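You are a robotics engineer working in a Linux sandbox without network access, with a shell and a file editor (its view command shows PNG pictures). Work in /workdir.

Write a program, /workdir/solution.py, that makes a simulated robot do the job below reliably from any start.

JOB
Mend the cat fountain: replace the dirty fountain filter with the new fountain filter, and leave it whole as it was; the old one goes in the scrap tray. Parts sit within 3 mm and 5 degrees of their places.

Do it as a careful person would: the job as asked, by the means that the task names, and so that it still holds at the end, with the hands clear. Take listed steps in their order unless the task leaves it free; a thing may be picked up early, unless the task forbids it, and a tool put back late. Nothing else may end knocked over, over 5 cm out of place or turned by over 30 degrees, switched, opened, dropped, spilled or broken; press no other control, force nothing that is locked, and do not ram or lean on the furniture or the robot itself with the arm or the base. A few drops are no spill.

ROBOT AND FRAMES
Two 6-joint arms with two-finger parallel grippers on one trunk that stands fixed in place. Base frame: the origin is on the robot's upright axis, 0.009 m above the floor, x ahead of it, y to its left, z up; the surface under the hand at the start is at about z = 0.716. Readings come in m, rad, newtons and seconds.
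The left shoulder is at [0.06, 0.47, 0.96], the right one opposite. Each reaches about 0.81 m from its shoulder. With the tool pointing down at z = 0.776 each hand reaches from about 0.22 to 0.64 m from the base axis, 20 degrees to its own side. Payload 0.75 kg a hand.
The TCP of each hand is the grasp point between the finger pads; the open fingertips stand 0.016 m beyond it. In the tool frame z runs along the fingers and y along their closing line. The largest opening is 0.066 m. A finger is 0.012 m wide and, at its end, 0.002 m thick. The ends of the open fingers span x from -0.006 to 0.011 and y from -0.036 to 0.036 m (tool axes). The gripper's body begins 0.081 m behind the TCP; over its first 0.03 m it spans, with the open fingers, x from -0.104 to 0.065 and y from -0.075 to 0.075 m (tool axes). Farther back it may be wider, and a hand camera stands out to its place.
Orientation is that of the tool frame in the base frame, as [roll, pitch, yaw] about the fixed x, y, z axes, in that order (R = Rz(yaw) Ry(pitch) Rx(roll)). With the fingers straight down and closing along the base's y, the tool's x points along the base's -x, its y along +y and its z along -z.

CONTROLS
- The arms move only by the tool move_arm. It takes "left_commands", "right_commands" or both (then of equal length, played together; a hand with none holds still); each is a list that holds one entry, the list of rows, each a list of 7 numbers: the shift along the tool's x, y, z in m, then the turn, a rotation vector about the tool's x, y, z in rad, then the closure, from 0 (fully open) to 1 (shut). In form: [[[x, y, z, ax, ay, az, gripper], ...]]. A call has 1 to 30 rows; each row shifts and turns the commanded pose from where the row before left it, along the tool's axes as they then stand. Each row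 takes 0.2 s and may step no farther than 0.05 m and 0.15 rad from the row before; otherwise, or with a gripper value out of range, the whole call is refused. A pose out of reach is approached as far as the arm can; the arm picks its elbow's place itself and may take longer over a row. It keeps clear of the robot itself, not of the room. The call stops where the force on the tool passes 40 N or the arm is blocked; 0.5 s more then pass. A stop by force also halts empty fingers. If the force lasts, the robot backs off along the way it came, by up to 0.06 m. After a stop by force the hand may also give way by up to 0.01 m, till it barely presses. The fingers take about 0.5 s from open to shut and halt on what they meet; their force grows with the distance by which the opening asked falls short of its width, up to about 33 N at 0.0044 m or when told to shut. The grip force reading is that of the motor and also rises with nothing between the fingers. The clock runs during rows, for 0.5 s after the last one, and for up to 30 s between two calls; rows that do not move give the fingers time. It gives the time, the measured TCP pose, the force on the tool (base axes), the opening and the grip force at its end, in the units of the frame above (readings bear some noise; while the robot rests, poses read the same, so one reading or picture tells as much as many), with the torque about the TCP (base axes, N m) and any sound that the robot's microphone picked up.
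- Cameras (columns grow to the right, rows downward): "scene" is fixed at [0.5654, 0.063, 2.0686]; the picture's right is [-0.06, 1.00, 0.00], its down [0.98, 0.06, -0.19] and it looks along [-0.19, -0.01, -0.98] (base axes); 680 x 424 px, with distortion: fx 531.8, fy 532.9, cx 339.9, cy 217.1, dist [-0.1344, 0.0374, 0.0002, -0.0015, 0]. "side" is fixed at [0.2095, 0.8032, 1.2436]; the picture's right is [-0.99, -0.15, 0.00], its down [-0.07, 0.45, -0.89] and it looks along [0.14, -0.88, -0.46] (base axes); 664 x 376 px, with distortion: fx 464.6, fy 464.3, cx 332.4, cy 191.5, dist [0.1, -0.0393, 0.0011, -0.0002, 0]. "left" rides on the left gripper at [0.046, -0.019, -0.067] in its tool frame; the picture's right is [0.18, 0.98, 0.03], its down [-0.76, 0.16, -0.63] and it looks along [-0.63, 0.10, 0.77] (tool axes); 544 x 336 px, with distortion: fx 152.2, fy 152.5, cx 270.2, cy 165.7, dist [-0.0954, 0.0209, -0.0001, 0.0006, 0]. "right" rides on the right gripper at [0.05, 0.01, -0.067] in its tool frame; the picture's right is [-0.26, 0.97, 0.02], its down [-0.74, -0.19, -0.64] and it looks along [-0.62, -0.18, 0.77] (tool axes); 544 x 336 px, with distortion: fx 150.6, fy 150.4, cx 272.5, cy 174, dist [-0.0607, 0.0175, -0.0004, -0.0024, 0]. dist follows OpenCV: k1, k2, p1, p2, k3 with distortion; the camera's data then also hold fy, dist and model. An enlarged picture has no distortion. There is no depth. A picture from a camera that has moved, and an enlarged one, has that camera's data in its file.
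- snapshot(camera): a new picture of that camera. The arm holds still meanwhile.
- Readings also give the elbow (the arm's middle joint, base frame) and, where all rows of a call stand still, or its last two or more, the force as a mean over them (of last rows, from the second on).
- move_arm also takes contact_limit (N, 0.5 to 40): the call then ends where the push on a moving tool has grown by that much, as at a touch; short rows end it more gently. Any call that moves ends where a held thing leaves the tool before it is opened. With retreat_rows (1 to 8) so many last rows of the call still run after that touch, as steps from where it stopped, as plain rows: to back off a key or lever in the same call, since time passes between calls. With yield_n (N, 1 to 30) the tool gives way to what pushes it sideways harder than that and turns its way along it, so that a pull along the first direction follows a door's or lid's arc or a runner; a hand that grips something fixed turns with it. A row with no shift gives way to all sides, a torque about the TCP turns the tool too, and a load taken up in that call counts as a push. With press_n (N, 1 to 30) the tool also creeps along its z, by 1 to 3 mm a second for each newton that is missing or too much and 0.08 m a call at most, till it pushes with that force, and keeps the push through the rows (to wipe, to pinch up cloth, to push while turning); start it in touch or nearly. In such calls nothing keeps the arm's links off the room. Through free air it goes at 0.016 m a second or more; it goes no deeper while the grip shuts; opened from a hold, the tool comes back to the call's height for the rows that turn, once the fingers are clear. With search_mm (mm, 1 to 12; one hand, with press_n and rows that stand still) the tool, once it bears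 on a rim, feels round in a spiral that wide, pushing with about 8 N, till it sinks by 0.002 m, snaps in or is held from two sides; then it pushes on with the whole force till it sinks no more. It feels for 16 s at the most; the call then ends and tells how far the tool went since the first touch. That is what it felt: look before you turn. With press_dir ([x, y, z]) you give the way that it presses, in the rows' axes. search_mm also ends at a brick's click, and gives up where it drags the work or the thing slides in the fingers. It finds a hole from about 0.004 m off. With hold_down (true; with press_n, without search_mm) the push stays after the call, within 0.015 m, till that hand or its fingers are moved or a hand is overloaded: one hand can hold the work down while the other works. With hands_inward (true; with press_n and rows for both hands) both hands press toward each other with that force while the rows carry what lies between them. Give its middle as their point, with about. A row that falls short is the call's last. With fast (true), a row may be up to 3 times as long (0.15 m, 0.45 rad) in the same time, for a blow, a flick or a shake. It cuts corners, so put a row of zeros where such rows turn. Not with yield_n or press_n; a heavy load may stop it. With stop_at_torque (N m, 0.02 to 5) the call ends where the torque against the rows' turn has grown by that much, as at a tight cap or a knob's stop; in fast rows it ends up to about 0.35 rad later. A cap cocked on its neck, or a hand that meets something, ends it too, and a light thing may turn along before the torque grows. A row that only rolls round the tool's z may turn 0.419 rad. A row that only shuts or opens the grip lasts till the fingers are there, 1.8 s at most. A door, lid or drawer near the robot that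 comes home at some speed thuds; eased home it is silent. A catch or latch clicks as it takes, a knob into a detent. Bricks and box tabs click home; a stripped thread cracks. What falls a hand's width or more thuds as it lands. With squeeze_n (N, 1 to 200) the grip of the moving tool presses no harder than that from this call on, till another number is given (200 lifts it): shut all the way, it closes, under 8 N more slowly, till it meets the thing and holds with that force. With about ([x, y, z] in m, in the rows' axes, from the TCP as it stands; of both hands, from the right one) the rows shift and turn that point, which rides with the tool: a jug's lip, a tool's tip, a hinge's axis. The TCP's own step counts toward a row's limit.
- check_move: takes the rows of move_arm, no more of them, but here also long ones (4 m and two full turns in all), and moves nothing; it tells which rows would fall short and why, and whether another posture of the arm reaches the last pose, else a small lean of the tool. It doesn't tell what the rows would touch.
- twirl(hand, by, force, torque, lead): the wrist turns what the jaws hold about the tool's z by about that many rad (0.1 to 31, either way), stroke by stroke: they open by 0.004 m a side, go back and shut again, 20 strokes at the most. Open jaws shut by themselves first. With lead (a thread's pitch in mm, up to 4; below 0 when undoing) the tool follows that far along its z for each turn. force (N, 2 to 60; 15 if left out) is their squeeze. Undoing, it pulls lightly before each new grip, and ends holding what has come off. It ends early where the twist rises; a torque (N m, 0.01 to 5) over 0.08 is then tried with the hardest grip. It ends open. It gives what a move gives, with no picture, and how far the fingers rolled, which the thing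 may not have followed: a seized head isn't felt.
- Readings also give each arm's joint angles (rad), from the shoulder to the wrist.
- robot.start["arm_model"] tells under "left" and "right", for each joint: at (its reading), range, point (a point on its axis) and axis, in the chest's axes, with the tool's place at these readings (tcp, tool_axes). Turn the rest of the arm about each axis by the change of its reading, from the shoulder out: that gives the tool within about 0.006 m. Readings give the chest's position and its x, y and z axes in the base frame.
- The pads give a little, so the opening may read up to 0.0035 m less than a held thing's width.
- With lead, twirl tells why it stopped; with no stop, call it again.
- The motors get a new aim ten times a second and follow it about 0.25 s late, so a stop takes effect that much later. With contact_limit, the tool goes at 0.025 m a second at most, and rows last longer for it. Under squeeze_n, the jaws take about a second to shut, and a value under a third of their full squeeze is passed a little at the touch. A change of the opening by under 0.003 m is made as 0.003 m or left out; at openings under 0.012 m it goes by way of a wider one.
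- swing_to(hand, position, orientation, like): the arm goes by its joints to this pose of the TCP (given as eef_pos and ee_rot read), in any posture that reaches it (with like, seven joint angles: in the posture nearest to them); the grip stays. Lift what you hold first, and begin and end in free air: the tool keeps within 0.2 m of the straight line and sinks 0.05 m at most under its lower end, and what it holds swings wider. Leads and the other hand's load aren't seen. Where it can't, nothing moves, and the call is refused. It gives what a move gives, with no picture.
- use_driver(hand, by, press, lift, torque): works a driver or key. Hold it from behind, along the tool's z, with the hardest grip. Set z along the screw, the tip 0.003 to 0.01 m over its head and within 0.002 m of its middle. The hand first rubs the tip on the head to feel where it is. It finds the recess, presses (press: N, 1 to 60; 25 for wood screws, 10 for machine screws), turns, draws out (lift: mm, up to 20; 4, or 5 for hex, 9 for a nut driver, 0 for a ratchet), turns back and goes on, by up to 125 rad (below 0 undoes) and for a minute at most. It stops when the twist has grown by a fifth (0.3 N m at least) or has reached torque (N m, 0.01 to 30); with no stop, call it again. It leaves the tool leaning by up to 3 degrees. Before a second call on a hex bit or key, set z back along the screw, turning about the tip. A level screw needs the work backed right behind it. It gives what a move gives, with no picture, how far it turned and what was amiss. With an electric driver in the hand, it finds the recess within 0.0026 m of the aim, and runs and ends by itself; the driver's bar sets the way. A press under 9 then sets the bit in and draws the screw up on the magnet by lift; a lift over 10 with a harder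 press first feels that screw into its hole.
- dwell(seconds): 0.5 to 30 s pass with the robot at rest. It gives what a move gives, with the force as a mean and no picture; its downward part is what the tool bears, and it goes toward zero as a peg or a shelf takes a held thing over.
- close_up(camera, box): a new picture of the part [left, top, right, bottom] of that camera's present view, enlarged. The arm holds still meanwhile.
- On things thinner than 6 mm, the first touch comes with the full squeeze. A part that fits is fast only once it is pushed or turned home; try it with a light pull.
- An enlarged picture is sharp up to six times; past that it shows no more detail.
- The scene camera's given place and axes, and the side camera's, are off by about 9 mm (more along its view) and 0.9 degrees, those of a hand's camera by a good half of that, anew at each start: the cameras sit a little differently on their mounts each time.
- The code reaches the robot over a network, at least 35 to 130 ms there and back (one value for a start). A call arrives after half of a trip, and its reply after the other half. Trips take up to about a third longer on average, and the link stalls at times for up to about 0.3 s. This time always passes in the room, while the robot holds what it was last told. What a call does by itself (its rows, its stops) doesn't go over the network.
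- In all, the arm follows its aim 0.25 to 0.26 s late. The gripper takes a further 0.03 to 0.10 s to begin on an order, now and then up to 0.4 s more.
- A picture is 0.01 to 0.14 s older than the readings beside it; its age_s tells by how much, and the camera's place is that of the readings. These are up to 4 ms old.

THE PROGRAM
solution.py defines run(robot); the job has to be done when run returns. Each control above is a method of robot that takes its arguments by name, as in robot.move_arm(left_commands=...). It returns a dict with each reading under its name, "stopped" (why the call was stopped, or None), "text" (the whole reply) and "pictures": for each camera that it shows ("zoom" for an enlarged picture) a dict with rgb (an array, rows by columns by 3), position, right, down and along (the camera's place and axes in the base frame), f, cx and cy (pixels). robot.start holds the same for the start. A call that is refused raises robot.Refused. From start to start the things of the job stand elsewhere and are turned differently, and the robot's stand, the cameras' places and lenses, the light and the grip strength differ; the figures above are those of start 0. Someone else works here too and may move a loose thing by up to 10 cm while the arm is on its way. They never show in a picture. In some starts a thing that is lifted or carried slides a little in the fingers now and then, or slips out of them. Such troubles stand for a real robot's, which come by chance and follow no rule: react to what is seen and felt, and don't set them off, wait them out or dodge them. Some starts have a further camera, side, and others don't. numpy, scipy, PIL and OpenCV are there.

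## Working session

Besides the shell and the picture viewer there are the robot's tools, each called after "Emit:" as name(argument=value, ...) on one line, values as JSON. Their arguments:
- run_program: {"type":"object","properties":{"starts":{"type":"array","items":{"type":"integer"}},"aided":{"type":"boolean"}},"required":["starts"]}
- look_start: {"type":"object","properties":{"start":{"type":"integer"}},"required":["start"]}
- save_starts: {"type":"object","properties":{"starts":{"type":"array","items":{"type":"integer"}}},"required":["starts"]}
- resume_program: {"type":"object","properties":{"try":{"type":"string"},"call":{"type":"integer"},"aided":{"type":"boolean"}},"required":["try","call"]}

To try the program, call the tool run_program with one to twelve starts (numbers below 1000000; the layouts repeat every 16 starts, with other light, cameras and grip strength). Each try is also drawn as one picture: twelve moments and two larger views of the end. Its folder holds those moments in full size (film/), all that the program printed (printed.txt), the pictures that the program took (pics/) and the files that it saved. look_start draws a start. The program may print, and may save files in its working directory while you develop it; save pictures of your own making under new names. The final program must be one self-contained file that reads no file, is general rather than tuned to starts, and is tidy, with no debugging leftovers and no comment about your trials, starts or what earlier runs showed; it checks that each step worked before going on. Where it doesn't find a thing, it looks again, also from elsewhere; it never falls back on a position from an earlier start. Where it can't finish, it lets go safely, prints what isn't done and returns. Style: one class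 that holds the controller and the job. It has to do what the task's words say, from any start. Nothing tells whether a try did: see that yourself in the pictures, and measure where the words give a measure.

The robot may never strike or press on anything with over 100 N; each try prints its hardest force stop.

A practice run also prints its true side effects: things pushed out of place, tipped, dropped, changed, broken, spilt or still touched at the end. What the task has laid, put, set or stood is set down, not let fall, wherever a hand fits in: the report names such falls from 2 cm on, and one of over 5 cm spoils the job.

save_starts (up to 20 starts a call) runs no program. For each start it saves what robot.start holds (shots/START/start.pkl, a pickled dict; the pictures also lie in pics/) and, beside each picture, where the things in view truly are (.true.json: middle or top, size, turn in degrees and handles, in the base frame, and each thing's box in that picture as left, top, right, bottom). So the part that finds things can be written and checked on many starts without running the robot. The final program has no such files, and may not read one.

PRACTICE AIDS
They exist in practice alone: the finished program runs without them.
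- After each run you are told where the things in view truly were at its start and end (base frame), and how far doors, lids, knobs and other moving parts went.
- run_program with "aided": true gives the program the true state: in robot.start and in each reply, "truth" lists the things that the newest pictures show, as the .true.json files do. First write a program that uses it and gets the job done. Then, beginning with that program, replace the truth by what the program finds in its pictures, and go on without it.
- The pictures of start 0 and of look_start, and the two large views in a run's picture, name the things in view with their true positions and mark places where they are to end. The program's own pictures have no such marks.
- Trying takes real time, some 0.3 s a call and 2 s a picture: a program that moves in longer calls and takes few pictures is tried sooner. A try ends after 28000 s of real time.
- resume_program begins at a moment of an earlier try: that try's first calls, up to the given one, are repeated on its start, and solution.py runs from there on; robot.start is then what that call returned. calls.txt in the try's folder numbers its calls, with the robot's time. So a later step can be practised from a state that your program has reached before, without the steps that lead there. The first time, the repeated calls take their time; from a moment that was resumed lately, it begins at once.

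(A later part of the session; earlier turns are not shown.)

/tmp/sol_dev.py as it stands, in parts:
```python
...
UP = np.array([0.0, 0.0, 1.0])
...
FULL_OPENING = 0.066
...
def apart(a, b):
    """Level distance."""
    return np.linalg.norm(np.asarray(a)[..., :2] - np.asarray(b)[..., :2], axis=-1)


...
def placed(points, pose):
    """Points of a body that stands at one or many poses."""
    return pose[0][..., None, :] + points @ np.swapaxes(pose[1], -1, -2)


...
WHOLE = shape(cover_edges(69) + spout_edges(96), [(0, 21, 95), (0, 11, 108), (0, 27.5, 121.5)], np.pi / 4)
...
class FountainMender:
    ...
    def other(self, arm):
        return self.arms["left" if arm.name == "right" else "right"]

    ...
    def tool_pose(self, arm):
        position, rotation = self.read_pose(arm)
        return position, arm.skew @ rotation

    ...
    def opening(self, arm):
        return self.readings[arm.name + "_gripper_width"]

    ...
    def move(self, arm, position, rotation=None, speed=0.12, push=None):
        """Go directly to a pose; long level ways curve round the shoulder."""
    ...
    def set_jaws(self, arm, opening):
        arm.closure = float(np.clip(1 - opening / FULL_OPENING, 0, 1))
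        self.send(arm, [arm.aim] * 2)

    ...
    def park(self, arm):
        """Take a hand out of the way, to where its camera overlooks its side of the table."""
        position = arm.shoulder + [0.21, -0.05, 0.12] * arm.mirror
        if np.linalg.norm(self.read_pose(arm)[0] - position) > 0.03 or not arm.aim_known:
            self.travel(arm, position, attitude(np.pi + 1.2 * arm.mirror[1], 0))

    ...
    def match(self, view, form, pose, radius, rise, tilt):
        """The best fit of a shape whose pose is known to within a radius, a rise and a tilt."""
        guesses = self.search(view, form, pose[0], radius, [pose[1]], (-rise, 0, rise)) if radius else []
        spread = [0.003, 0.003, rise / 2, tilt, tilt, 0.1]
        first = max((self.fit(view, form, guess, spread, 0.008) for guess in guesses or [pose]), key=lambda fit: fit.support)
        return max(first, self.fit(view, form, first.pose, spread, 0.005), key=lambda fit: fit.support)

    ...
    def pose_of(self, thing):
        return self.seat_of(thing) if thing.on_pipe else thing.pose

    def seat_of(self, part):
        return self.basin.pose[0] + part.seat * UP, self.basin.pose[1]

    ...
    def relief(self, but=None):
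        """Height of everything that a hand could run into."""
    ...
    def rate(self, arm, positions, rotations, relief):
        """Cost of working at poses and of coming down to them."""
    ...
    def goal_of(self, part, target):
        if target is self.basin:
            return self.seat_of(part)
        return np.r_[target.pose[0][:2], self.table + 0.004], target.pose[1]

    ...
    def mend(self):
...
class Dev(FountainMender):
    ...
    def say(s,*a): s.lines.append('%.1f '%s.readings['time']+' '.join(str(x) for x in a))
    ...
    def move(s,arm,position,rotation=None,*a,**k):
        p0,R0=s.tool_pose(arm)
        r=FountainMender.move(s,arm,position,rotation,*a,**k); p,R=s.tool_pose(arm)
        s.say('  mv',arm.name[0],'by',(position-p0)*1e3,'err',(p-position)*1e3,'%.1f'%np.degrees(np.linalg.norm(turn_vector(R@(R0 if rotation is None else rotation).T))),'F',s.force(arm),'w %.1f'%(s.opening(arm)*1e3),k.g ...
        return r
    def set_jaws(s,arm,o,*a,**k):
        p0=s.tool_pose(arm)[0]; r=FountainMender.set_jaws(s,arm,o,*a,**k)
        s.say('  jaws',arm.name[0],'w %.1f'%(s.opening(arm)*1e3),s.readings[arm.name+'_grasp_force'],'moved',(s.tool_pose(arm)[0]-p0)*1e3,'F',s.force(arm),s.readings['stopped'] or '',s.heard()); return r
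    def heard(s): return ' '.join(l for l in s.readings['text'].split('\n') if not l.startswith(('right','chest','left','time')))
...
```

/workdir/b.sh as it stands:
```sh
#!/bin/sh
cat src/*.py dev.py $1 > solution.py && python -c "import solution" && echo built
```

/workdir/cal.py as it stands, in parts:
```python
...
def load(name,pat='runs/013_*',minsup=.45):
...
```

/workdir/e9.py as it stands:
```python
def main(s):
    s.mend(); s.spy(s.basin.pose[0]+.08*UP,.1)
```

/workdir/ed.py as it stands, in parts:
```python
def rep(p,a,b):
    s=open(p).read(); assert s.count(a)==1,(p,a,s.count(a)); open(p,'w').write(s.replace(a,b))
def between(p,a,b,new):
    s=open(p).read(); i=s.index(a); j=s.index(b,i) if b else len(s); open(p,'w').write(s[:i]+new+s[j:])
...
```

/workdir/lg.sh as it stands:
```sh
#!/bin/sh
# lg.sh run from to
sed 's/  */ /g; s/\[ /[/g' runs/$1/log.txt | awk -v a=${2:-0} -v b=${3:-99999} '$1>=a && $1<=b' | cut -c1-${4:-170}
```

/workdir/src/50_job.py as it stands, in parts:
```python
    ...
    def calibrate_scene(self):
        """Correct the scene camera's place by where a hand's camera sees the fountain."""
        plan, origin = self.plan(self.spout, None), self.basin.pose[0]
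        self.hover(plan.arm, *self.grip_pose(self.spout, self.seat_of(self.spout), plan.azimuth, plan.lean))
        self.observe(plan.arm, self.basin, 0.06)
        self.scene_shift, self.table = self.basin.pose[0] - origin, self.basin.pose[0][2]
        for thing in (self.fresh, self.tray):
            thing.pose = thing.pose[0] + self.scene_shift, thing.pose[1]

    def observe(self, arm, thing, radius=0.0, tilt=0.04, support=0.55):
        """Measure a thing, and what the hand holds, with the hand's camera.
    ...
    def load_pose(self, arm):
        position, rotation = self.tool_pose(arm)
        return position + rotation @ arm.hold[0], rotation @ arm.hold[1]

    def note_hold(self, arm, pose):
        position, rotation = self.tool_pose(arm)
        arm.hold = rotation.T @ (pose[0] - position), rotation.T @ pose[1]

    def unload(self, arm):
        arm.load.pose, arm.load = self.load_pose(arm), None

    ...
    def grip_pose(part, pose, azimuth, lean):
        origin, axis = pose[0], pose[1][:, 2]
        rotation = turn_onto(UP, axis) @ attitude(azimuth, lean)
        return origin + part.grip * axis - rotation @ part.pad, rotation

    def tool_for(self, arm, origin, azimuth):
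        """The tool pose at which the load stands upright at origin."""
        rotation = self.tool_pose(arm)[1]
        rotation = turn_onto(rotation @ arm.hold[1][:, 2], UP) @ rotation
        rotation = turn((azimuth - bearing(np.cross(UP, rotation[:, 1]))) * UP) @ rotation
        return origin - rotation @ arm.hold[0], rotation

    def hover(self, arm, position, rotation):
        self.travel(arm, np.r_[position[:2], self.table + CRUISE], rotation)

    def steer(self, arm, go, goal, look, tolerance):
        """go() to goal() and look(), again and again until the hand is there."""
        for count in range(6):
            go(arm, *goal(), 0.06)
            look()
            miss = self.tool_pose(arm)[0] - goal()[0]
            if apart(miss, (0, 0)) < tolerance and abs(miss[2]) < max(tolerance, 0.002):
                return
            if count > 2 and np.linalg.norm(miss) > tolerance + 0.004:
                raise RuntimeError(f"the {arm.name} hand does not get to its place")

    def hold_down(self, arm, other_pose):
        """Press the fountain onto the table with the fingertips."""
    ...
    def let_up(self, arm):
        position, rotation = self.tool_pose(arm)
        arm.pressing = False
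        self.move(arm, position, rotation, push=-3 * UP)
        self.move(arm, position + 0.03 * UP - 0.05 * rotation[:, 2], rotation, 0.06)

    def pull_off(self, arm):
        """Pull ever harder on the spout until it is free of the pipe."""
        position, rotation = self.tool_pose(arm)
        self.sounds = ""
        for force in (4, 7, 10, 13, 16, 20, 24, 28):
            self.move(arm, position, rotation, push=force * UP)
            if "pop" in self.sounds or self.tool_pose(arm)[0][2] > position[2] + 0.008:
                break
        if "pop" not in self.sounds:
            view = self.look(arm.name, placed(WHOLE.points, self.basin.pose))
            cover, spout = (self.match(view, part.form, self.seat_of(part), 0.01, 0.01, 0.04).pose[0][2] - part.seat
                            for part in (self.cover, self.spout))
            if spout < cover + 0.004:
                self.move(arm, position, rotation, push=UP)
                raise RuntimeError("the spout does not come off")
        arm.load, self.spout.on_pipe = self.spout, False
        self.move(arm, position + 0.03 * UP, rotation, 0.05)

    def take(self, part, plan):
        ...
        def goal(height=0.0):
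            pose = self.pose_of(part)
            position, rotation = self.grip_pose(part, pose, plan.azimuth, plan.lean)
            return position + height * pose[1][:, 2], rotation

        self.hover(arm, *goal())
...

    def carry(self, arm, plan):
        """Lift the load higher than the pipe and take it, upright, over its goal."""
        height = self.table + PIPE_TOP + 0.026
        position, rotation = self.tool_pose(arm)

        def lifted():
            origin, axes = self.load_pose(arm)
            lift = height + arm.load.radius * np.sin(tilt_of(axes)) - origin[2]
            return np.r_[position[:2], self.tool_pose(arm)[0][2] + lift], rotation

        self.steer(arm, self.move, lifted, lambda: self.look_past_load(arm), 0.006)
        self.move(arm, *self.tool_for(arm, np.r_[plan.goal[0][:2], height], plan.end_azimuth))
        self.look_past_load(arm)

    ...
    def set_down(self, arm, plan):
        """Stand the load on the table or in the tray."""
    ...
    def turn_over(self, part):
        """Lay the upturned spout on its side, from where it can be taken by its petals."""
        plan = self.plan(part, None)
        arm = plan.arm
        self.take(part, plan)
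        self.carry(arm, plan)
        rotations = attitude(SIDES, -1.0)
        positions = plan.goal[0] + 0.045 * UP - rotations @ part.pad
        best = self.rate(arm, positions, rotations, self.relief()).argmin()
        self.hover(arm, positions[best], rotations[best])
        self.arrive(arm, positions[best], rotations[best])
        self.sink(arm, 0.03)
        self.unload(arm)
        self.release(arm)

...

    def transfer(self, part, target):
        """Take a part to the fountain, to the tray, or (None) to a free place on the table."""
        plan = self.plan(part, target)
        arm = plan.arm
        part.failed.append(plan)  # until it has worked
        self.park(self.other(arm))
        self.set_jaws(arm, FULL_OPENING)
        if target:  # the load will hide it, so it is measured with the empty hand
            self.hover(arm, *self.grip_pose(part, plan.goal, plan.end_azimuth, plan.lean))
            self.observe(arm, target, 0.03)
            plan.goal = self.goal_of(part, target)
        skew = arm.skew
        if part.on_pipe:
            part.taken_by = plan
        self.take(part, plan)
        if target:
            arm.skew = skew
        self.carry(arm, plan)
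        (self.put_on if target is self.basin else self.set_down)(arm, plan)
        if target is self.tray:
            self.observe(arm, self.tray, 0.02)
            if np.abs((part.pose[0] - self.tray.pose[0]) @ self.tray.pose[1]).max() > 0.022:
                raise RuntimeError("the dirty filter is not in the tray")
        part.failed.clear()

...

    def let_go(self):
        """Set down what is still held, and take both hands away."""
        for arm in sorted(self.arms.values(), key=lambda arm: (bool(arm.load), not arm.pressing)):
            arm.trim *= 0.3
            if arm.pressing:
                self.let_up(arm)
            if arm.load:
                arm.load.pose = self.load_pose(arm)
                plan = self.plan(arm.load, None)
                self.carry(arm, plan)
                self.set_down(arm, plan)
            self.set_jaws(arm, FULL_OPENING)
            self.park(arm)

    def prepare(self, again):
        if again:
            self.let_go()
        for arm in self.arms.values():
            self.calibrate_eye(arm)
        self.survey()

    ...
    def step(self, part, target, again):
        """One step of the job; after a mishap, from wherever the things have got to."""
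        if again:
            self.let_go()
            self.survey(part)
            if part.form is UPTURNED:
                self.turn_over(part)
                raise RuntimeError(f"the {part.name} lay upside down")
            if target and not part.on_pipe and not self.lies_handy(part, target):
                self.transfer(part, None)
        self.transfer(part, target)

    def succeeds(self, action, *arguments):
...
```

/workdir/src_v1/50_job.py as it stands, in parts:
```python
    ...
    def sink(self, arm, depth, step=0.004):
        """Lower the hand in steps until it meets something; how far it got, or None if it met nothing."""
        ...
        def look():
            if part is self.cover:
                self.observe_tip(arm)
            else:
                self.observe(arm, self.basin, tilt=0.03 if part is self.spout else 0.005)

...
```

```bash
cd /workdir && rm -rf src_v3 && cp -r src src_v3 && cat ed.py && python - <<'E'
from ed import *
between(J,'    def pull_off(self, arm):','    def carry(self, arm, plan):','''    def force_spout(self, arm, way, sound):
        """Push (way -1) or pull (way 1) ever harder until the spout gives; True if it made that sound."""
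        position, rotation = self.tool_pose(arm)
        for force in (4, 7, 10, 13, 16, 20, 24, 28):
            if sound in self.sounds or abs(self.tool_pose(arm)[0][2] - position[2]) > 0.008:
                break
            try:
                self.move(arm, position, rotation, push=way * force * UP)
            except RuntimeError:  # the jerk of its giving may stop the arms, which also ends the other hand's hold
                if way > 0 and sound not in self.sounds:
                    raise
        return sound in self.sounds

    def pull_off(self, arm):
        """Pull the spout off the pipe, and look if that was not heard."""
        position, rotation = self.tool_pose(arm)
        self.sounds = ""
        if not self.force_spout(arm, 1, "pop"):
            view = self.look(arm.name, placed(WHOLE.points, self.basin.pose))
            cover, spout = (self.match(view, part.form, self.seat_of(part), 0.01, 0.01, 0.04).pose[0][2] - part.seat
                            for part in (self.cover, self.spout))
            if spout < cover + 0.004:
                self.move(arm, position, rotation, push=UP)
                raise RuntimeError("the spout does not come off")
        arm.load, self.spout.on_pipe = self.spout, False
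        self.move(arm, position + 0.03 * UP, rotation, 0.05)

    def lift_loose(self, arm, part):
        """Lift a part a little, and leave it if it turns out to be fast."""
        position, rotation = self.tool_pose(arm)
        arm.load = part
        self.move(arm, position + 0.025 * UP, rotation, push=np.zeros(3))
        if self.tool_pose(arm)[0][2] < position[2] + 0.009:
            self.move(arm, position, rotation, push=np.zeros(3))
            self.unload(arm)
            raise RuntimeError(f"the {part.name} does not lift")

    def take(self, part, plan):
        """From above a part, grip it and get it free."""
        arm, helper = plan.arm, self.other(plan.arm)
        tight = part is self.spout and part.on_pipe

        def goal(height=0.0):
            pose = self.pose_of(part)
            position, rotation = self.grip_pose(part, pose, plan.azimuth, plan.lean)
            return position + height * pose[1][:, 2], rotation

        if tight:
            self.hold_down(helper, goal())
        self.steer(arm, self.move, lambda: goal(0.03), lambda: self.observe(arm, part, 0.015), 0.008)
        self.steer(arm, self.move, goal, lambda: self.observe(arm, part), 0.0018)
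        self.set_jaws(arm, 0)
        if abs(self.opening(arm) - part.form.width) > 0.004:
            raise RuntimeError(f"the fingers missed the {part.name}")
        self.note_hold(arm, self.pose_of(part))
        arm.hold[0][1] = -part.grip * arm.hold[1][1, 2]  # the jaws centre it
        if tight:
            self.pull_off(arm)
            self.let_up(helper)
            self.park(helper)
        elif part.on_pipe:
            arm.load, part.on_pipe = part, False
        else:
            self.lift_loose(arm, part)

''')
rep(J,'''            if count > 2 and np.linalg.norm(miss) > tolerance + 0.004:''','''            if np.linalg.norm(miss) > tolerance + max(0.004, 0.03 / 2 ** count):''')
rep(J,'''        plan = self.plan(part, None)
        arm = plan.arm
        self.take(part, plan)
''','''        plan = self.approach(part, None)
        arm = plan.arm
        self.take(part, plan)
''')
rep(J,'''            position, rotation = self.tool_pose(arm)
            for force in (4, 8, 12, 16, 20, 24):
                if "snap" not in self.sounds:
                    self.move(arm, position, rotation, push=-force * UP)
            self.move(arm, self.tool_pose(arm)[0], rotation, push=-UP)
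''','''            rotation = self.tool_pose(arm)[1]
            self.force_spout(arm, -1, "snap")
            self.move(arm, self.tool_pose(arm)[0], rotation, push=-UP)
''')
between(J,'    def transfer(self, part, target):','        self.carry(arm, plan)\n        (self.put_on','''    def approach(self, part, target):
        """Choose a grip, and measure target and part from above.  Choose anew if they leave no room for it."""
        for _ in range(2):
            plan = self.plan(part, target)
            arm = plan.arm
            part.failed.append(plan)  # until it has worked
            self.park(self.other(arm))
            self.set_jaws(arm, FULL_OPENING)
            if target:  # the load will hide it, so it is measured with the empty hand
                self.hover(arm, *self.grips(part, plan)[1])
                self.observe(arm, target, 0.03)
                plan.goal, plan.skew = self.goal_of(part, target), arm.skew
            self.hover(arm, *self.grips(part, plan)[0])
            self.observe(arm, part, 0.03)
            if self.rate(arm, *map(np.array, zip(*self.grips(part, plan))), self.relief(part)).sum() < plan.cost:
                break
        return plan

    def transfer(self, part, target):
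        """Take a part to the fountain, to the tray, or (None) to a free place on the table."""
        plan = self.approach(part, target)
        arm = plan.arm
        if part.on_pipe:
            part.taken_by = plan
        self.take(part, plan)
        if target:
            arm.skew = plan.skew
''')
rep(J,'''    def tool_for(self, arm, origin, azimuth):''','''    def grips(self, part, plan):
        """The tool poses at which a part is to be taken and to be left."""
        return (self.grip_pose(part, self.pose_of(part), plan.azimuth, plan.lean),
                self.grip_pose(part, plan.goal, plan.end_azimuth, plan.lean))

    def tool_for(self, arm, origin, azimuth):''')
rep(J,'''        self.hover(plan.arm, *self.grip_pose(self.spout, self.seat_of(self.spout), plan.azimuth, plan.lean))''','''        self.hover(plan.arm, *self.grips(self.spout, plan)[0])''')
rep(J,'''            pose = self.pose_of(part)
            position, rotation = self.grip_pose(part, pose, plan.azimuth, plan.lean)
            return position + height * pose[1][:, 2], rotation
''','''            position, rotation = self.grips(part, plan)[0]
            return position + height * self.pose_of(part)[1][:, 2], rotation
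''')
between(J,'    def let_go(self):','    def prepare(self, again):','''    def put_aside(self, arm):
        arm.load.pose = self.load_pose(arm)
        plan = self.plan(arm.load, None)
        self.carry(arm, plan)
        self.set_down(arm, plan)

    def let_go(self):
        """Set down what is still held, if need be on the spot, and take both hands away."""
        for arm in sorted(self.arms.values(), key=lambda arm: (bool(arm.load), not arm.pressing)):
            arm.trim *= 0.3
            if arm.pressing:
                self.let_up(arm)
            for _ in range(3):
                if arm.load:
                    self.succeeds(self.put_aside, arm)
            if arm.load:
                self.sink(arm, 0.25, 0.008)
                self.unload(arm)
            self.set_jaws(arm, FULL_OPENING)
            self.park(arm)

''')
rep(J,'''                raise RuntimeError(f"the {part.name} lay upside down")
''','''                raise RuntimeError(f"the {part.name} lay upside down")
            if part is self.spout and target and part.on_pipe and "snap" in self.sounds:
                return
''')
E
grep -n "def approach" -A42 src/50_job.py | tail -22; ./b.sh e9.py
```

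```text
def rep(p,a,b):
    s=open(p).read(); assert s.count(a)==1,(p,a,s.count(a)); open(p,'w').write(s.replace(a,b))
def between(p,a,b,new):
    s=open(p).read(); i=s.index(a); j=s.index(b,i) if b else len(s); open(p,'w').write(s[:i]+new+s[j:])
H,S,M,V,P,J='src/00_head.py','src/10_shapes.py','src/20_motion.py','src/30_vision.py','src/40_plan.py','src/50_job.py'
447-        arm = plan.arm
448-        if part.on_pipe:
449-            part.taken_by = plan
450-        self.take(part, plan)
451-        if target:
452-            arm.skew = plan.skew
453-        self.carry(arm, plan)
454-        (self.put_on if target is self.basin else self.set_down)(arm, plan)
455-        if target is self.tray:
456-            self.observe(arm, self.tray, 0.02)
457-            if np.abs((part.pose[0] - self.tray.pose[0]) @ self.tray.pose[1]).max() > 0.022:
458-                raise RuntimeError("the dirty filter is not in the tray")
459-        part.failed.clear()
460-
461-    # ------------------------------------------------------------------ the job
462-
463-    def put_aside(self, arm):
464-        arm.load.pose = self.load_pose(arm)
465-        plan = self.plan(arm.load, None)
466-        self.carry(arm, plan)
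467-        self.set_down(arm, plan)
468-
built
```

```bash
cd /workdir && python - <<'E'
from ed import *
rep(J,'''                if arm.load:
                    self.succeeds(self.put_aside, arm)''','''                if arm.load and "snap" not in self.sounds:
                    self.succeeds(self.put_aside, arm)''')
E
cat > e18.py <<'E'
def main(s):
    """hard first push, unheard snap, spout taken for loose"""
    st=Record(hard=True,deaf=True,blind=1)
    mv=s.move
    def move(arm,p,R=None,*a,**k):
        if st.hard and s.spout.on_pipe and s.fresh.on_pipe and k.get('push') is not None and k['push'][2]==-4:
            st.hard=False; k['push']=-34*UP; s.say('HARD')
        return mv(arm,p,R,*a,**k)
    s.move=move
    fs=s.force_spout
    def force_spout(arm,way,sound):
        r=fs(arm,way,sound); s.say('FORCED',way,r,s.sounds)
        if way<0 and st.deaf: st.deaf=False; s.sounds=''; return False
        return r
    s.force_spout=force_spout
    np_=s.note_place
    def note_place(t,c,f):
        np_(t,c,f)
        if t is s.spout and t.on_pipe and s.fresh.on_pipe and st.blind: st.blind-=1; t.on_pipe=False; s.say('TAKEN FOR LOOSE')
    s.note_place=note_place
    s.mend()
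E
./b.sh e18.py
```

```text
built
```

Emit:
run_program(starts=[116,129,7,10], aided=true)

```text
start 116: the program ran to its end; ended at 634 s after 550 calls; force stops 1, the hardest at 40 N; side effects: none; picture: runs/033_start116/film.png
truly, at the start (base frame, m): cat fountain basin middle [0.424, -0.008, 0.788], turned -78.0 degrees; new fountain filter middle [0.289, 0.197, 0.748], turned 36.0 degrees; fountain cover middle [0.424, -0.008, 0.817], turned -78.0 degrees; flower spout middle [0.424, -0.008, 0.846], turned -78.0 degrees; scrap top [0.508, -0.181, 0.738], turned -87.0 degrees; scrap tray middle [0.508, -0.181, 0.749], turned -87.0 degrees
truly, at the end (base frame, m): cat fountain basin middle [0.435, -0.006, 0.788], turned -93.0 degrees; new fountain filter middle [0.435, -0.006, 0.788], turned 37.0 degrees; fountain cover middle [0.435, -0.007, 0.817], turned -68.0 degrees; flower spout middle [0.435, -0.006, 0.846], turned -78.0 degrees; dirty fountain filter middle [0.507, -0.178, 0.752], turned -97.0 degrees; scrap top [0.508, -0.181, 0.738], turned -87.0 degrees; nose cone middle [0.425, 0.52, 0.744], turned -106.0 degrees; three-vaned rotor middle [0.45, 0.655, 0.75], turned -64.0 degrees
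Mishap: the spout did not snap home.
Mishap: the flower spout does not lift.
The fountain is mended.

start 129: the program ran to its end; ended at 616 s after 560 calls; force stops 3, the hardest at 45 N; side effects: none; picture: runs/033_start129/film.png
truly, at the start (base frame, m): cat fountain basin middle [0.435, -0.15, 0.787], turned -90.0 degrees; new fountain filter middle [0.464, 0.003, 0.747], turned 97.0 degrees; fountain cover middle [0.435, -0.15, 0.815], turned -90.0 degrees; flower spout middle [0.435, -0.15, 0.845], turned -90.0 degrees; scrap top [0.356, -0.328, 0.737], turned -95.0 degrees; scrap tray middle [0.356, -0.328, 0.748], turned -95.0 degrees; leaflet middle [0.646, -0.291, 0.829], turned -87.0 degrees
truly, at the end (base frame, m): cat fountain basin middle [0.324, -0.13, 0.787], turned -135.0 degrees; new fountain filter middle [0.325, -0.13, 0.787], turned 55.0 degrees; fountain cover middle [0.324, -0.13, 0.815], turned -136.0 degrees; flower spout middle [0.324, -0.13, 0.845], turned -139.0 degrees; dirty fountain filter middle [0.356, -0.325, 0.751], turned -105.0 degrees; scrap top [0.356, -0.328, 0.737], turned -95.0 degrees; scrap tray middle [0.356, -0.328, 0.748], turned -95.0 degrees
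Mishap: the spout did not snap home.
Mishap: the right hand does not get to its place.
Mishap: the right hand does not get to its place.
Mishap: stopped in row 14 (right hand): the force on the tool passed its limit at 40 N (the readings are from after the stop); the commanded pose is now the measured one.
Mishap: stopped in row 2 (right hand): the force on the tool passed its limit at 40 N (the readings are from after the stop); the commanded pose is now the measured one.
The fountain is mended.

start 7: the program ran to its end; ended at 619 s after 535 calls; force stops 1, the hardest at 40 N; side effects: none; picture: runs/033_start7/film.png
truly, at the start (base frame, m): cat fountain basin middle [0.365, -0.112, 0.772], turned -85.0 degrees; new fountain filter middle [0.429, 0.06, 0.732], turned -154.0 degrees; fountain cover middle [0.365, -0.112, 0.801], turned -85.0 degrees; flower spout middle [0.365, -0.112, 0.831], turned -85.0 degrees; scrap top [0.365, -0.321, 0.723], turned -111.0 degrees; scrap tray middle [0.365, -0.321, 0.734], turned -111.0 degrees; leaflet middle [0.676, -0.084, 0.815], turned -81.0 degrees; nose cone middle [0.578, 0.285, 0.728], turned -155.0 degrees
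truly, at the end (base frame, m): cat fountain basin middle [0.363, -0.112, 0.772], turned -85.0 degrees; new fountain filter middle [0.363, -0.111, 0.772], turned 139.0 degrees; fountain cover middle [0.363, -0.112, 0.801], turned -89.0 degrees; flower spout middle [0.363, -0.112, 0.831], turned -85.0 degrees; dirty fountain filter middle [0.363, -0.32, 0.736], turned -109.0 degrees; scrap top [0.365, -0.321, 0.723], turned -111.0 degrees; scrap tray middle [0.365, -0.321, 0.734], turned -111.0 degrees
Mishap: the new filter is not seen as it should be.
Mishap: the spout did not snap home.
Mishap: the flower spout does not lift.
The fountain is mended.

start 10: the program ran to its end; ended at 603 s after 490 calls; force stops 1, the hardest at 40 N; side effects: none; picture: runs/033_start10/film.png
truly, at the start (base frame, m): cat fountain basin middle [0.366, -0.008, 0.782], turned -96.0 degrees; new fountain filter middle [0.474, 0.215, 0.742], turned 104.0 degrees; fountain cover middle [0.366, -0.008, 0.811], turned -96.0 degrees; flower spout middle [0.366, -0.008, 0.84], turned -96.0 degrees; scrap top [0.508, -0.2, 0.733], turned -85.0 degrees; scrap tray middle [0.508, -0.2, 0.744], turned -85.0 degrees
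truly, at the end (base frame, m): cat fountain basin middle [0.366, -0.009, 0.782], turned -94.0 degrees; new fountain filter middle [0.366, -0.01, 0.782], turned 80.0 degrees; fountain cover middle [0.366, -0.009, 0.811], turned -90.0 degrees; flower spout middle [0.366, -0.009, 0.84], turned -96.0 degrees; dirty fountain filter middle [0.507, -0.205, 0.746], turned -119.0 degrees; scrap top [0.508, -0.2, 0.733], turned -85.0 degrees; nose cone middle [0.52, 0.47, 0.738], turned -61.0 degrees; three-vaned rotor middle [0.516, 0.657, 0.745], turned -48.0 degrees
Mishap: the spout did not snap home.
Mishap: the flower spout does not lift.
The fountain is mended.
```

```bash
cd /workdir && for s in 116 129 7 10; do echo == $s; t=$(grep "HARD" runs/033_start$s/log.txt | cut -d' ' -f1); ./lg.sh 033_start$s $t $(python -c "print($t+7)") 130;  ./lg.sh 033_start$s 0 9999 130 | grep -A22 "TAKEN FOR" | grep -v -E "fix|travel|FIND" | sed 's/stops so.*//' | head -16; done
```

```text
== 116
490.5 HEIGHT [-0.3 1.2 0.4]
490.5 HARD
491.8 FORCED -1 True heard: snap
493.2 mv r by [0. 0. 0.] err [0.1 0.1 -0.1] 0.4 F [-15. -14.1 3.7] w 52.6 [-0. -0. -1.] stops so far: 1, the hardest at 40 N
494.2 mv r by [0. 0. -1.] err [0. 0. 1.] 0.1 F [-10.4 -9.1 5.2] w 52.6 [0. 0. 0.] stops so far: 1, the hardest at 40 N
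495.4 jaws r w 65.8 0.0 moved [-0.7 -1.1 -7.1] F [-0.8 -1.8 5. ] stops so far: 1, the hardest at 40 N
497.1 mv r by [0. 0. 40.] err [-0.1 1.4 -4.2] 0.9 F [0.9 1. -8.7] w 65.8 stops so far: 1, the hardest at 40 N
497.1 see 121 WHOLE 0.93/0.88 WHOLE 0.93/0.88 WHOLE 0.92/0.88 d [-0.5 0. 0.3] skew [-2.4 -1.5]
497.1 MISHAP the spout did not snap home
511.7 TAKEN FOR LOOSE
511.7 PLAN flower spout right cost 5.7 [24. 21.7 -37.7] [340. -215. 741.5]
516.5 jaws r w 65.8 0.1 moved [0. 0. 0.] F [9.4 -0.9 1.1] 
523.1 see 133 SPOUT 0.96/1.00 SPOUT 0.97/1.00 SPOUT 0.96/1.00 d [8.1 -7. -26.4] skew [-1.2 -2.2]
524.7 mv r by [7.7 -8.5 -29.1] err [-1.6 -1.3 -2.4] 0.3 F [0.6 2.8 5.6] w 65.8 
524.7 see 134 SPOUT 1.00/1.00 SPOUT 1.00/1.00 SPOUT 1.00/1.00 d [1.2 -0.1 -0.6] skew [-1.4 -2.9]
526.2 mv r by [2.8 1.2 -28.1] err [0.3 -1.4 -3.2] 0.4 F [1.7 3.2 5.2] w 65.8 
526.2 see 135 SPOUT 1.00/0.93 SPOUT 1.00/0.93 d [0.1 0.2 -0.4] skew [-0.9 -2.7]
527.4 mv r by [-0.2 1.6 2.8] err [0.2 -0.3 -0.8] 0.4 F [-4.8 -7.9 -3.7] w 65.8 
527.4 see 136 SPOUT 0.96/0.95 SPOUT 0.95/0.95 d [-0.2 -0.2 0.1] skew [-1. -2.9]
528.7 jaws r w 52.6 33.0 moved [-0.2 0.3 0.2] F [-0.7 -2.8 0.5] 
529.9 mv r by [0. 0. 25.] err [-4.4 -4.1 -21.9] 2.6 F [-4.8 -3.9 -22.1] w 52.6 [0. 0. 0.] 
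530.8 mv r by [4.4 4.1 -3.1] err [-1.3 -2.2 0.2] 0.8 F [12.9 16.2 -3.6] w 52.6 [0. 0. 0.] 
530.8 MISHAP the flower spout does not lift
531.8 jaws l w 66.1 0.1 moved [0. 0. 0.] F [4.2 1.2 3.5] 
532.8 jaws r w 65.8 0.0 moved [1.6 0.9 2.2] F [14. 20. -2.8] 
== 129
417.4 HEIGHT [-1. -0.3 0.3]
417.4 HARD
419.0 FORCED -1 True heard: snap
420.4 mv r by [0. 0. 0.] err [0.2 0. -0.2] 0.2 F [8.9 5.2 12.2] w 52.9 [-0. -0. -1.] stops so far: 1, the hardest at 45 N
421.4 mv r by [0. 0. -1.] err [-0.1 0.1 1. ] 0.2 F [-4.8 -3.9 6.6] w 52.9 [0. 0. 0.] stops so far: 1, the hardest at 45 N
422.6 jaws r w 65.9 0.0 moved [-0.2 0.1 -1.8] F [-3.4 -1.4 3.9] stops so far: 1, the hardest at 45 N
424.4 mv r by [0. 0. 40.] err [0.2 -0.5 1.9] 0.3 F [-0.4 -0.4 -8.7] w 65.9 stops so far: 1, the hardest at 45 N
424.4 see 109 WHOLE 0.94/0.88 WHOLE 0.73/0.88 WHOLE 0.94/0.88 d [-0.4 -1.1 -0.4] skew [-0. 1.3]
424.4 MISHAP the spout did not snap home
439.1 TAKEN FOR LOOSE
439.1 PLAN flower spout right cost 5.6 [24. -48.9 -88.8] [280. -70. 733.9]
444.2 jaws r w 65.9 0.0 moved [0. 0. 0.] F [9.3 -2.3 4.7] 
449.7 see 121 SPOUT 1.00/1.00 SPOUT 1.00/1.00 SPOUT 1.00/1.00 d [8.1 -1.5 -16.8] skew [-0.6 1.7]
451.2 mv r by [8.6 -4.7 -18.6] err [-0.9 -1. 1.1] 0.4 F [1.3 3. 6.6] w 65.9 
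451.2 see 122 SPOUT 1.00/1.00 SPOUT 1.00/1.00 SPOUT 1.00/1.00 d [0.2 0.2 -0.3] skew [-0.5 1.5]
452.8 mv r by [1.1 1.2 -31.4] err [0.5 0.3 0.7] 0.3 F [2.3 3.5 5.6] w 65.9 
452.8 see 123 SPOUT 1.00/0.98 SPOUT 1.00/0.98 d [0.2 0.6 -0.8] skew [-0.1 1.3]
454.2 jaws r w 53.3 32.8 moved [0.3 0. -0.3] F [-5.1 -6.1 4.3] 
455.4 mv r by [0. 0. 25.] err [-3.4 0.9 -15. ] 1.9 F [-4.2 -4.8 -20.7] w 53.3 [0. 0. 0.] 
457.0 mv r by [0. 0. 26.7] err [-3.9 -0.7 -18.8] 2.0 F [-2.1 -1.4 -23.1] w 53.3 
457.0 load 124 1.00/0.84 grip-pad [-1. 0.6 1.2] turn [0.2 0. 0.1]
458.4 mv r by [3.9 0.7 19.9] err [-3.1 0.6 -15.9] 2.2 F [-1.1 -1.7 -22.6] w 53.3 
458.4 load 125 0.99/0.84 grip-pad [-1. 0.6 1.2] turn [0. 0.1 0. ]
459.7 mv r by [3.1 -0.6 16. ] err [-3.8 -2.8 -21.5] 2.2 F [19.6 23.7 -17.5] w 53.3 
459.7 load 126 0.99/0.84 grip-pad [-1.1 0.6 1.1] turn [0.2 -0. 0.1]
== 7
475.7 HEIGHT [-0. 0.4 1.1]
475.7 HARD
477.3 FORCED -1 True heard: snap
478.7 mv r by [0. 0. 0.] err [0.3 -0.1 -0.2] 0.4 F [5.4 7.1 10.5] w 52.7 [-0. -0. -1.] stops so far: 1, the hardest at 40 N
479.7 mv r by [0. 0. -1.] err [-0.1 0. 1. ] 0.1 F [-4.6 -3.1 7.4] w 52.7 [0. 0. 0.] stops so far: 1, the hardest at 40 N
481.4 jaws r w 65.8 0.1 moved [0. 0. 0.] F [-5.8 -5.3 -0.4] stops so far: 1, the hardest at 40 N
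495.9 TAKEN FOR LOOSE
495.9 PLAN flower spout right cost 5.3 [32. 110. 91.3] [520. -190. 718.2]
501.0 jaws r w 65.8 0.1 moved [0. 0. 0.] F [11.5 -1.9 6.2] 
509.2 see 150 SPOUT 1.00/1.00 SPOUT 1.00/1.00 SPOUT 1.00/1.00 d [0.4 2.4 -16.3] skew [1.7 1.1]
510.6 mv r by [-0.8 1.8 -22.1] err [0.1 -1.8 -0.6] 0.3 F [4. 1.5 5.5] w 65.8 
510.6 see 151 SPOUT 1.00/1.00 SPOUT 1.00/1.00 SPOUT 1.00/1.00 d [0.2 -0.1 -0.4] skew [1.9 0.9]
512.2 mv r by [0.1 1.7 -29.8] err [-0.2 -0.1 -0.5] 0.4 F [3.6 0.7 6.8] w 65.8 
512.2 see 152 SPOUT 0.88/1.00 SPOUT 0.88/1.00 d [0.3 -0.1 -0.7] skew [2.2 0.8]
513.6 jaws r w 53.0 28.9 moved [-0.1 0.5 -1.1] F [6.7 3.4 6.8] 
514.8 mv r by [0. 0. 25.] err [-4.5 -5.5 -22.2] 2.5 F [2. 2.5 -26.5] w 53.0 [0. 0. 0.] 
515.9 mv r by [4.5 5.5 -2.8] err [-0.5 -0.9 0.2] 0.5 F [1.5 -2.8 14.4] w 53.0 [0. 0. 0.] 
515.9 MISHAP the flower spout does not lift
516.9 jaws l w 66.0 0.0 moved [0. 0. 0.] F [-8.6 -2.8 -9.8] 
518.9 jaws r w 66.0 0.1 moved [-0.3 -0.2 0.1] F [-5. -2.8 -0.8] 
520.3 mv r by [0. 0. 53.9] err [1.7 0. -0.4] 0.4 F [-1.7 0. -9.1] w 66.0 
== 10
435.9 HEIGHT [0.1 0.5 0.7]
435.9 HARD
437.4 FORCED -1 True heard: snap
438.8 mv r by [0. 0. 0.] err [0.3 0.1 0.1] 0.5 F [7. 8.1 8. ] w 53.4 [-0. -0. -1.] stops so far: 1, the hardest at 40 N
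439.8 mv r by [0. 0. -1.] err [-0.1 0. 1. ] 0.4 F [0.1 2.4 4.2] w 53.4 [0. 0. 0.] stops so far: 1, the hardest at 40 N
441.0 jaws r w 66.0 0.0 moved [-0.6 -0.8 -2.3] F [2.1 2.8 5.1] stops so far: 1, the hardest at 40 N
442.8 mv r by [0. 0. 40.] err [-0.8 0. 1.8] 0.7 F [0. 2.7 -7.2] w 66.0 stops so far: 1, the hardest at 40 N
442.8 see 97 WHOLE 0.90/0.87 WHOLE 0.88/0.87 WHOLE 0.90/0.87 d [0. -0.3 0.4] skew [1.4 -3.3]
442.8 MISHAP the spout did not snap home
456.8 TAKEN FOR LOOSE
456.8 PLAN flower spout right cost 5.4 [24. 116.7 164.5] [330. -205. 733.5]
461.4 jaws r w 66.0 0.0 moved [0. 0. 0.] F [8.5 -2.5 0.9] 
470.0 see 109 SPOUT 0.98/1.00 SPOUT 0.98/1.00 SPOUT 0.98/1.00 d [0.9 -8.7 -11.7] skew [2.2 -2.7]
471.6 mv r by [-1.3 -11.7 -25.3] err [-1.4 0.6 0.9] 0.1 F [0.6 2.3 3.6] w 66.0 
471.6 see 110 SPOUT 1.00/1.00 SPOUT 1.00/1.00 SPOUT 1.00/1.00 d [0.1 -0.4 0.2] skew [2.3 -2.9]
473.2 mv r by [1.5 -1. -30.7] err [0.8 0.5 -0.1] 0.4 F [2.7 3.5 5.4] w 66.0 
473.2 see 111 SPOUT 0.96/1.00 SPOUT 0.96/1.00 d [-0. -0.6 -0.8] skew [1.9 -2.9]
475.0 jaws r w 52.8 33.0 moved [-0.4 -0.2 -1.3] F [-4.5 -4.1 5.2] 
476.2 mv r by [0. 0. 25.] err [-2.6 -6.8 -22.9] 2.5 F [4.7 6.2 -21.6] w 52.8 [0. 0. 0.] 
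477.4 mv r by [2.6 6.8 -2.1] err [-2.2 -3.3 -0.2] 1.0 F [6.9 4.9 10.8] w 52.8 [0. 0. 0.] 
477.4 MISHAP the flower spout does not lift
478.3 jaws l w 66.0 0.0 moved [0. 0. 0.] F [-4.4 -0.3 -6.4] 
480.4 jaws r w 65.7 0.1 moved [-0.1 0. 0. ] F [-1.8 -1.3 0.5] 
481.8 mv r by [0. 0. 56.6] err [0.4 -0.2 -0.5] 0.3 F [-0.2 -0.9 -7.5] w 65.7 
```

```bash
cd /workdir && python - <<'E'
from ed import *
between(J,'    def lift_loose(self, arm, part):','    def take(self, part, plan):','')
rep(J,'''        elif part.on_pipe:
            arm.load, part.on_pipe = part, False
        else:
            self.lift_loose(arm, part)
''','''        arm.load, part.on_pipe = part, False
''')
rep(J,'''            self.observe(arm, part, 0.03)
            if self.rate(''','''            self.observe(arm, part, 0.03)
            if part is self.spout and not part.on_pipe and apart(part.pose[0], self.basin.pose[0]) < 0.04:
                self.observe(arm, self.basin, 0.03)  # it seemed loose from afar, but may be fast
                part.on_pipe = np.linalg.norm(part.pose[0] - self.seat_of(part)[0]) < 0.008
            elif self.rate(''')
E
./b.sh e18.py
```

```text
built
```

Emit:
run_program(starts=[116,129,6,12], aided=true)

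```text
start 116: the program ran to its end; ended at 656 s after 553 calls; force stops 1, the hardest at 40 N; side effects: none; picture: runs/034_start116/film.png
truly, at the start (base frame, m): cat fountain basin middle [0.424, -0.008, 0.788], turned -78.0 degrees; new fountain filter middle [0.289, 0.197, 0.748], turned 36.0 degrees; fountain cover middle [0.424, -0.008, 0.817], turned -78.0 degrees; flower spout middle [0.424, -0.008, 0.846], turned -78.0 degrees; scrap top [0.508, -0.181, 0.738], turned -87.0 degrees; scrap tray middle [0.508, -0.181, 0.749], turned -87.0 degrees
truly, at the end (base frame, m): cat fountain basin middle [0.427, -0.012, 0.788], turned -76.0 degrees; new fountain filter middle [0.427, -0.012, 0.788], turned 41.0 degrees; fountain cover middle [0.428, -0.012, 0.817], turned -75.0 degrees; flower spout middle [0.427, -0.012, 0.846], turned -78.0 degrees; dirty fountain filter middle [0.506, -0.175, 0.752], turned -94.0 degrees; scrap top [0.508, -0.181, 0.738], turned -87.0 degrees; nose cone middle [0.425, 0.52, 0.744], turned -106.0 degrees; three-vaned rotor middle [0.45, 0.655, 0.75], turned -64.0 degrees
Mishap: the spout did not snap home.
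Mishap: the fountain is not seen as it should be.
The fountain is mended.

start 129: the program ran to its end; ended at 793 s after 640 calls; force stops 1, the hardest at 40 N; side effects: none; picture: runs/034_start129/film.png
truly, at the start (base frame, m): cat fountain basin middle [0.435, -0.15, 0.787], turned -90.0 degrees; new fountain filter middle [0.464, 0.003, 0.747], turned 97.0 degrees; fountain cover middle [0.435, -0.15, 0.815], turned -90.0 degrees; flower spout middle [0.435, -0.15, 0.845], turned -90.0 degrees; scrap top [0.356, -0.328, 0.737], turned -95.0 degrees; scrap tray middle [0.356, -0.328, 0.748], turned -95.0 degrees; leaflet middle [0.646, -0.291, 0.829], turned -87.0 degrees
truly, at the end (base frame, m): cat fountain basin middle [0.433, -0.16, 0.787], turned -90.0 degrees; new fountain filter middle [0.433, -0.16, 0.787], turned 82.0 degrees; fountain cover middle [0.434, -0.16, 0.815], turned -92.0 degrees; flower spout middle [0.433, -0.16, 0.845], turned -93.0 degrees; dirty fountain filter middle [0.358, -0.321, 0.751], turned -71.0 degrees; scrap top [0.356, -0.328, 0.737], turned -95.0 degrees; scrap tray middle [0.356, -0.328, 0.748], turned -95.0 degrees
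Mishap: the cover slipped out of the fingers.
Mishap: the cover slipped out of the fingers.
Mishap: the cover is not seen as it should be.
Mishap: the spout did not snap home.
The fountain is mended.

start 6: the program ran to its end; ended at 525 s after 453 calls; force stops 1, the hardest at 47 N; side effects: none; picture: runs/034_start6/film.png
truly, at the start (base frame, m): cat fountain basin middle [0.377, 0.204, 0.784], turned -74.0 degrees; new fountain filter middle [0.363, 0.378, 0.744], turned -143.0 degrees; fountain cover middle [0.377, 0.204, 0.813], turned -74.0 degrees; flower spout middle [0.377, 0.204, 0.842], turned -74.0 degrees; scrap top [0.447, 0.008, 0.735], turned -88.0 degrees; scrap tray middle [0.447, 0.008, 0.746], turned -88.0 degrees; leaflet middle [0.632, 0.331, 0.827], turned -51.0 degrees
truly, at the end (base frame, m): cat fountain basin middle [0.378, 0.205, 0.784], turned -74.0 degrees; new fountain filter middle [0.378, 0.204, 0.784], turned -168.0 degrees; fountain cover middle [0.379, 0.204, 0.813], turned -74.0 degrees; flower spout middle [0.378, 0.205, 0.842], turned -71.0 degrees; dirty fountain filter middle [0.447, 0.008, 0.748], turned -102.0 degrees; scrap top [0.447, 0.008, 0.735], turned -88.0 degrees; nose cone middle [0.344, 0.676, 0.74], turned -29.0 degrees
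Mishap: the spout did not snap home.
The fountain is mended.

start 12: the program ran to its end; ended at 567 s after 465 calls; force stops 1, the hardest at 47 N; side effects: none; picture: runs/034_start12/film.png
truly, at the start (base frame, m): cat fountain basin middle [0.327, 0.027, 0.778], turned -32.0 degrees; new fountain filter middle [0.471, 0.17, 0.738], turned -75.0 degrees; fountain cover middle [0.327, 0.027, 0.807], turned -32.0 degrees; flower spout middle [0.327, 0.027, 0.836], turned -32.0 degrees; scrap top [0.574, 0.0, 0.728], turned -37.0 degrees; leaflet middle [0.654, 0.248, 0.82], turned -35.0 degrees; scrap tray middle [0.574, 0.0, 0.739], turned -37.0 degrees
truly, at the end (base frame, m): cat fountain basin middle [0.329, 0.024, 0.778], turned -33.0 degrees; new fountain filter middle [0.329, 0.023, 0.778], turned -110.0 degrees; fountain cover middle [0.329, 0.023, 0.807], turned -33.0 degrees; flower spout middle [0.329, 0.024, 0.836], turned -33.0 degrees; dirty fountain filter middle [0.574, 0.0, 0.742], turned -82.0 degrees; scrap top [0.574, 0.0, 0.728], turned -37.0 degrees; nose cone middle [0.14, 0.506, 0.734], turned -26.0 degrees; brass thumb nut middle [0.26, 0.75, 0.732], turned 9.0 degrees
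Mishap: the spout did not snap home.
Mishap: the fountain is not seen as it should be.
The fountain is mended.
```

```bash
cd /workdir && for s in 116 129 6 12; do echo == $s;  ./lg.sh 034_start$s 0 9999 150 | grep -A18 "TAKEN FOR" | grep -v -E "fix|travel" | sed 's/stops so.*//' | head -9; done; ./lg.sh 034_start129 0 9999 150 | grep -B6 -A1 "MISHAP the cover" | grep -v -E "fix"
```

```text
== 116
475.9 TAKEN FOR LOOSE
475.9 FIND flower spout views 124 125 1.00 [418.1 -12.2 861.8] tilt 0 False 
475.9 FIND dirty filter views 126 127 0.99 [509. -178.3 741.5] tilt 0 False 
475.9 PLAN flower spout right cost 5.6 [24. 12. -37.7] [340. -215. 741.5]
480.4 jaws r w 65.5 0.1 moved [0. 0. 0.] F [12.1 -0.3 4.5] 
487.0 see 131 SPOUT 0.98/1.00 SPOUT 0.23/1.00 SPOUT 0.98/1.00 d [9. -8.5 -31. ] skew [-1.7 -1.9]
487.0 see 132 COVERED 0.76/0.88 COVERED 0.76/0.88 COVERED 0.77/0.89 d [-1.1 -4.3 -8. ] skew [-0. -2.5]
487.0 PLAN flower spout left cost 5.9 [32. -93. -101.5] [330. 130. 741.5]
495.1 jaws l w 66.1 0.0 moved [0. 0. 0.] F [0.5 0.3 5. ] 
== 129
648.8 TAKEN FOR LOOSE
648.8 FIND flower spout views 172 173 1.00 [424.8 -156.9 849. ] tilt 0 False 
648.8 FIND dirty filter views 174 175 0.98 [357. -321.1 733.8] tilt 0 False 
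648.8 PLAN flower spout right cost 5.8 [24. 90.6 111.1] [270. -90. 733.8]
653.7 jaws r w 65.9 0.0 moved [0. 0. 0.] F [11.1 -1.7 6.5] 
662.7 see 179 SPOUT 1.00/1.00 SPOUT 1.00/1.00 SPOUT 1.00/1.00 d [7.4 -1.3 -18.7] skew [0.6 1.4]
662.7 see 180 COVERED 0.75/0.85 COVERED 0.74/0.85 COVERED 0.74/0.86 d [2.5 0. -0. ] skew [0.6 0.6]
662.7 PLAN flower spout right cost 6.0 [24. 129.8 -139.2] [270. -95. 733.8]
664.4 jaws r w 65.9 0.1 moved [0. 0. 0.] F [-12. -9.7 1.2] 
== 6
382.0 TAKEN FOR LOOSE
382.0 FIND flower spout views 97 98 1.00 [381.2 205.3 844.3] tilt 0 False 
382.0 FIND dirty filter views 99 100 1.00 [449.1 10.4 734.5] tilt 0 False 
382.0 PLAN flower spout left cost 4.2 [32. -119.5 -94.3] [375. 390. 734.5]
386.6 jaws l w 65.8 0.0 moved [0. 0. 0.] F [10.5 1.8 3. ] 
393.8 see 104 SPOUT 1.00/1.00 SPOUT 1.00/1.00 SPOUT 1.00/1.00 d [-3.6 -1. -12.6] skew [-0.7 -0.5]
393.8 see 105 COVERED 0.78/0.84 COVERED 0.78/0.84 COVERED 0.78/0.84 d [3.5 -2.8 -0.2] skew [-0.2 -1. ]
393.8 PLAN flower spout left cost 4.5 [32. -80. -64.1] [380. 390. 734.5]
395.2 jaws l w 65.8 0.0 moved [0. 0. 0.] F [-6.2 3.4 3. ] 
== 12
398.4 TAKEN FOR LOOSE
398.4 FIND flower spout views 94 95 1.00 [325.5 20.3 841.1] tilt 0 False 
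398.4 FIND dirty filter views 96 97 0.99 [574.6 -7.2 728.7] tilt 0 False 
398.4 PLAN flower spout left cost 5.1 [32. -99.5 -112.7] [270. 195. 728.7]
403.3 jaws l w 65.8 0.0 moved [0. 0. 0.] F [11.2 1.9 5.6] 
412.4 see 101 SPOUT 1.00/1.00 SPOUT 1.00/1.00 SPOUT 1.00/1.00 d [4.4 1. -15.9] skew [-1.5 -2.7]
412.4 see 102 COVERED 0.83/0.83 COVERED 0.83/0.83 COVERED 0.83/0.84 d [1. 0.8 -0.7] skew [-0.4 -2.5]
412.4 PLAN flower spout left cost 5.1 [32. -139. -152.7] [270. 195. 728.7]
413.9 jaws l w 65.8 0.0 moved [0.3 -0.3 0.4] F [-9.2 12.9 0.8] 
118.9 see 29 COVERED 0.92/0.82 COVERED 0.92/0.81 COVERED 0.91/0.81 d [-0.3 -0.1 0.1] skew [0.5 1.1]
120.6 mv r by [-0.1 2.1 -29.1] err [-1.7 -0.5 -1.3] 0.3 F [1.5 -0.5 5.7] w 65.9 
120.6 see 30 COVERED 0.90/0.80 COVERED 0.90/0.80 d [-0. 0.1 -0.3] skew [0.3 1.2]
122.0 jaws r w 38.5 32.6 moved [0.5 1. -0.1] F [1.3 2.4 5.2] 
124.0 mv r by [0. 0. 63.6] err [-1.7 -1.5 -4.6] 0.5 F [-0.7 -1. -11.9] w 38.5 
124.0 load 31 0.91/0.73 grip-pad [0.9 0.3 -1. ] turn [0.2 0.1 0.1]
127.2 MISHAP the cover slipped out of the fingers
128.4 jaws l w 65.9 0.0 moved [0.1 -0.4 -0.1] F [-3.6 -1.9 -4.4] 
--
368.6 see 90 COVER 0.98/0.93 COVER 0.98/0.93 COVER 0.99/0.94 d [4.8 -6.2 5.5] skew [1.1 2.7]
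371.6 mv l by [6.3 -6.7 -116.5] err [1.1 -3.8 1.1] 0.6 F [-4.7 8.3 6. ] w 65.9 
371.6 see 91 COVER 0.98/0.79 COVER 0.98/0.79 COVER 0.98/0.79 d [-1. -2.1 -2. ] skew [1.4 2.3]
373.3 mv l by [-2.1 1.6 -33.1] err [0.3 -1.2 -0. ] 0.3 F [-5.2 8.5 7.5] w 65.9 
373.3 see 92 COVER 0.97/0.78 COVER 0.97/0.78 d [-0.5 -0.5 -0.6] skew [1.5 2.2]
374.7 jaws l w 40.7 32.8 moved [0.6 -0.8 -0.2] F [-2. 3.2 6.2] 
377.4 MISHAP the cover slipped out of the fingers
378.8 jaws l w 65.5 0.0 moved [0. 0. 0.] F [-1.1 1.5 0.9] 
--
456.5 see 113 FILLED 0.84/0.91 FILLED 0.87/0.91 FILLED 0.81/0.91 d [3.8 1.1 -1. ] skew [0.7 0.1]
460.0 travel r err [1.3 0.6 -2.5] q [1. 0.6 1.3 0.1 0.9 2.9] 
460.0 see 114 COVER 0.94/0.93 COVER 0.94/0.94 COVER 0.94/0.93 d [1.9 7.1 2.4] skew [0. 1.2]
463.1 mv r by [0.7 6.5 -114.9] err [1.1 -0.5 -0.7] 0.4 F [2.3 3.5 5.7] w 65.9 
463.1 see 115 COVER 0.13/0.84 COVER 0.16/0.83 d [0. 0. 0.] skew [0. 1.2]
463.1 MISHAP the cover is not seen as it should be
464.3 jaws l w 65.9 0.1 moved [0. 0. 0.] F [11.5 1.1 5.4] 
```

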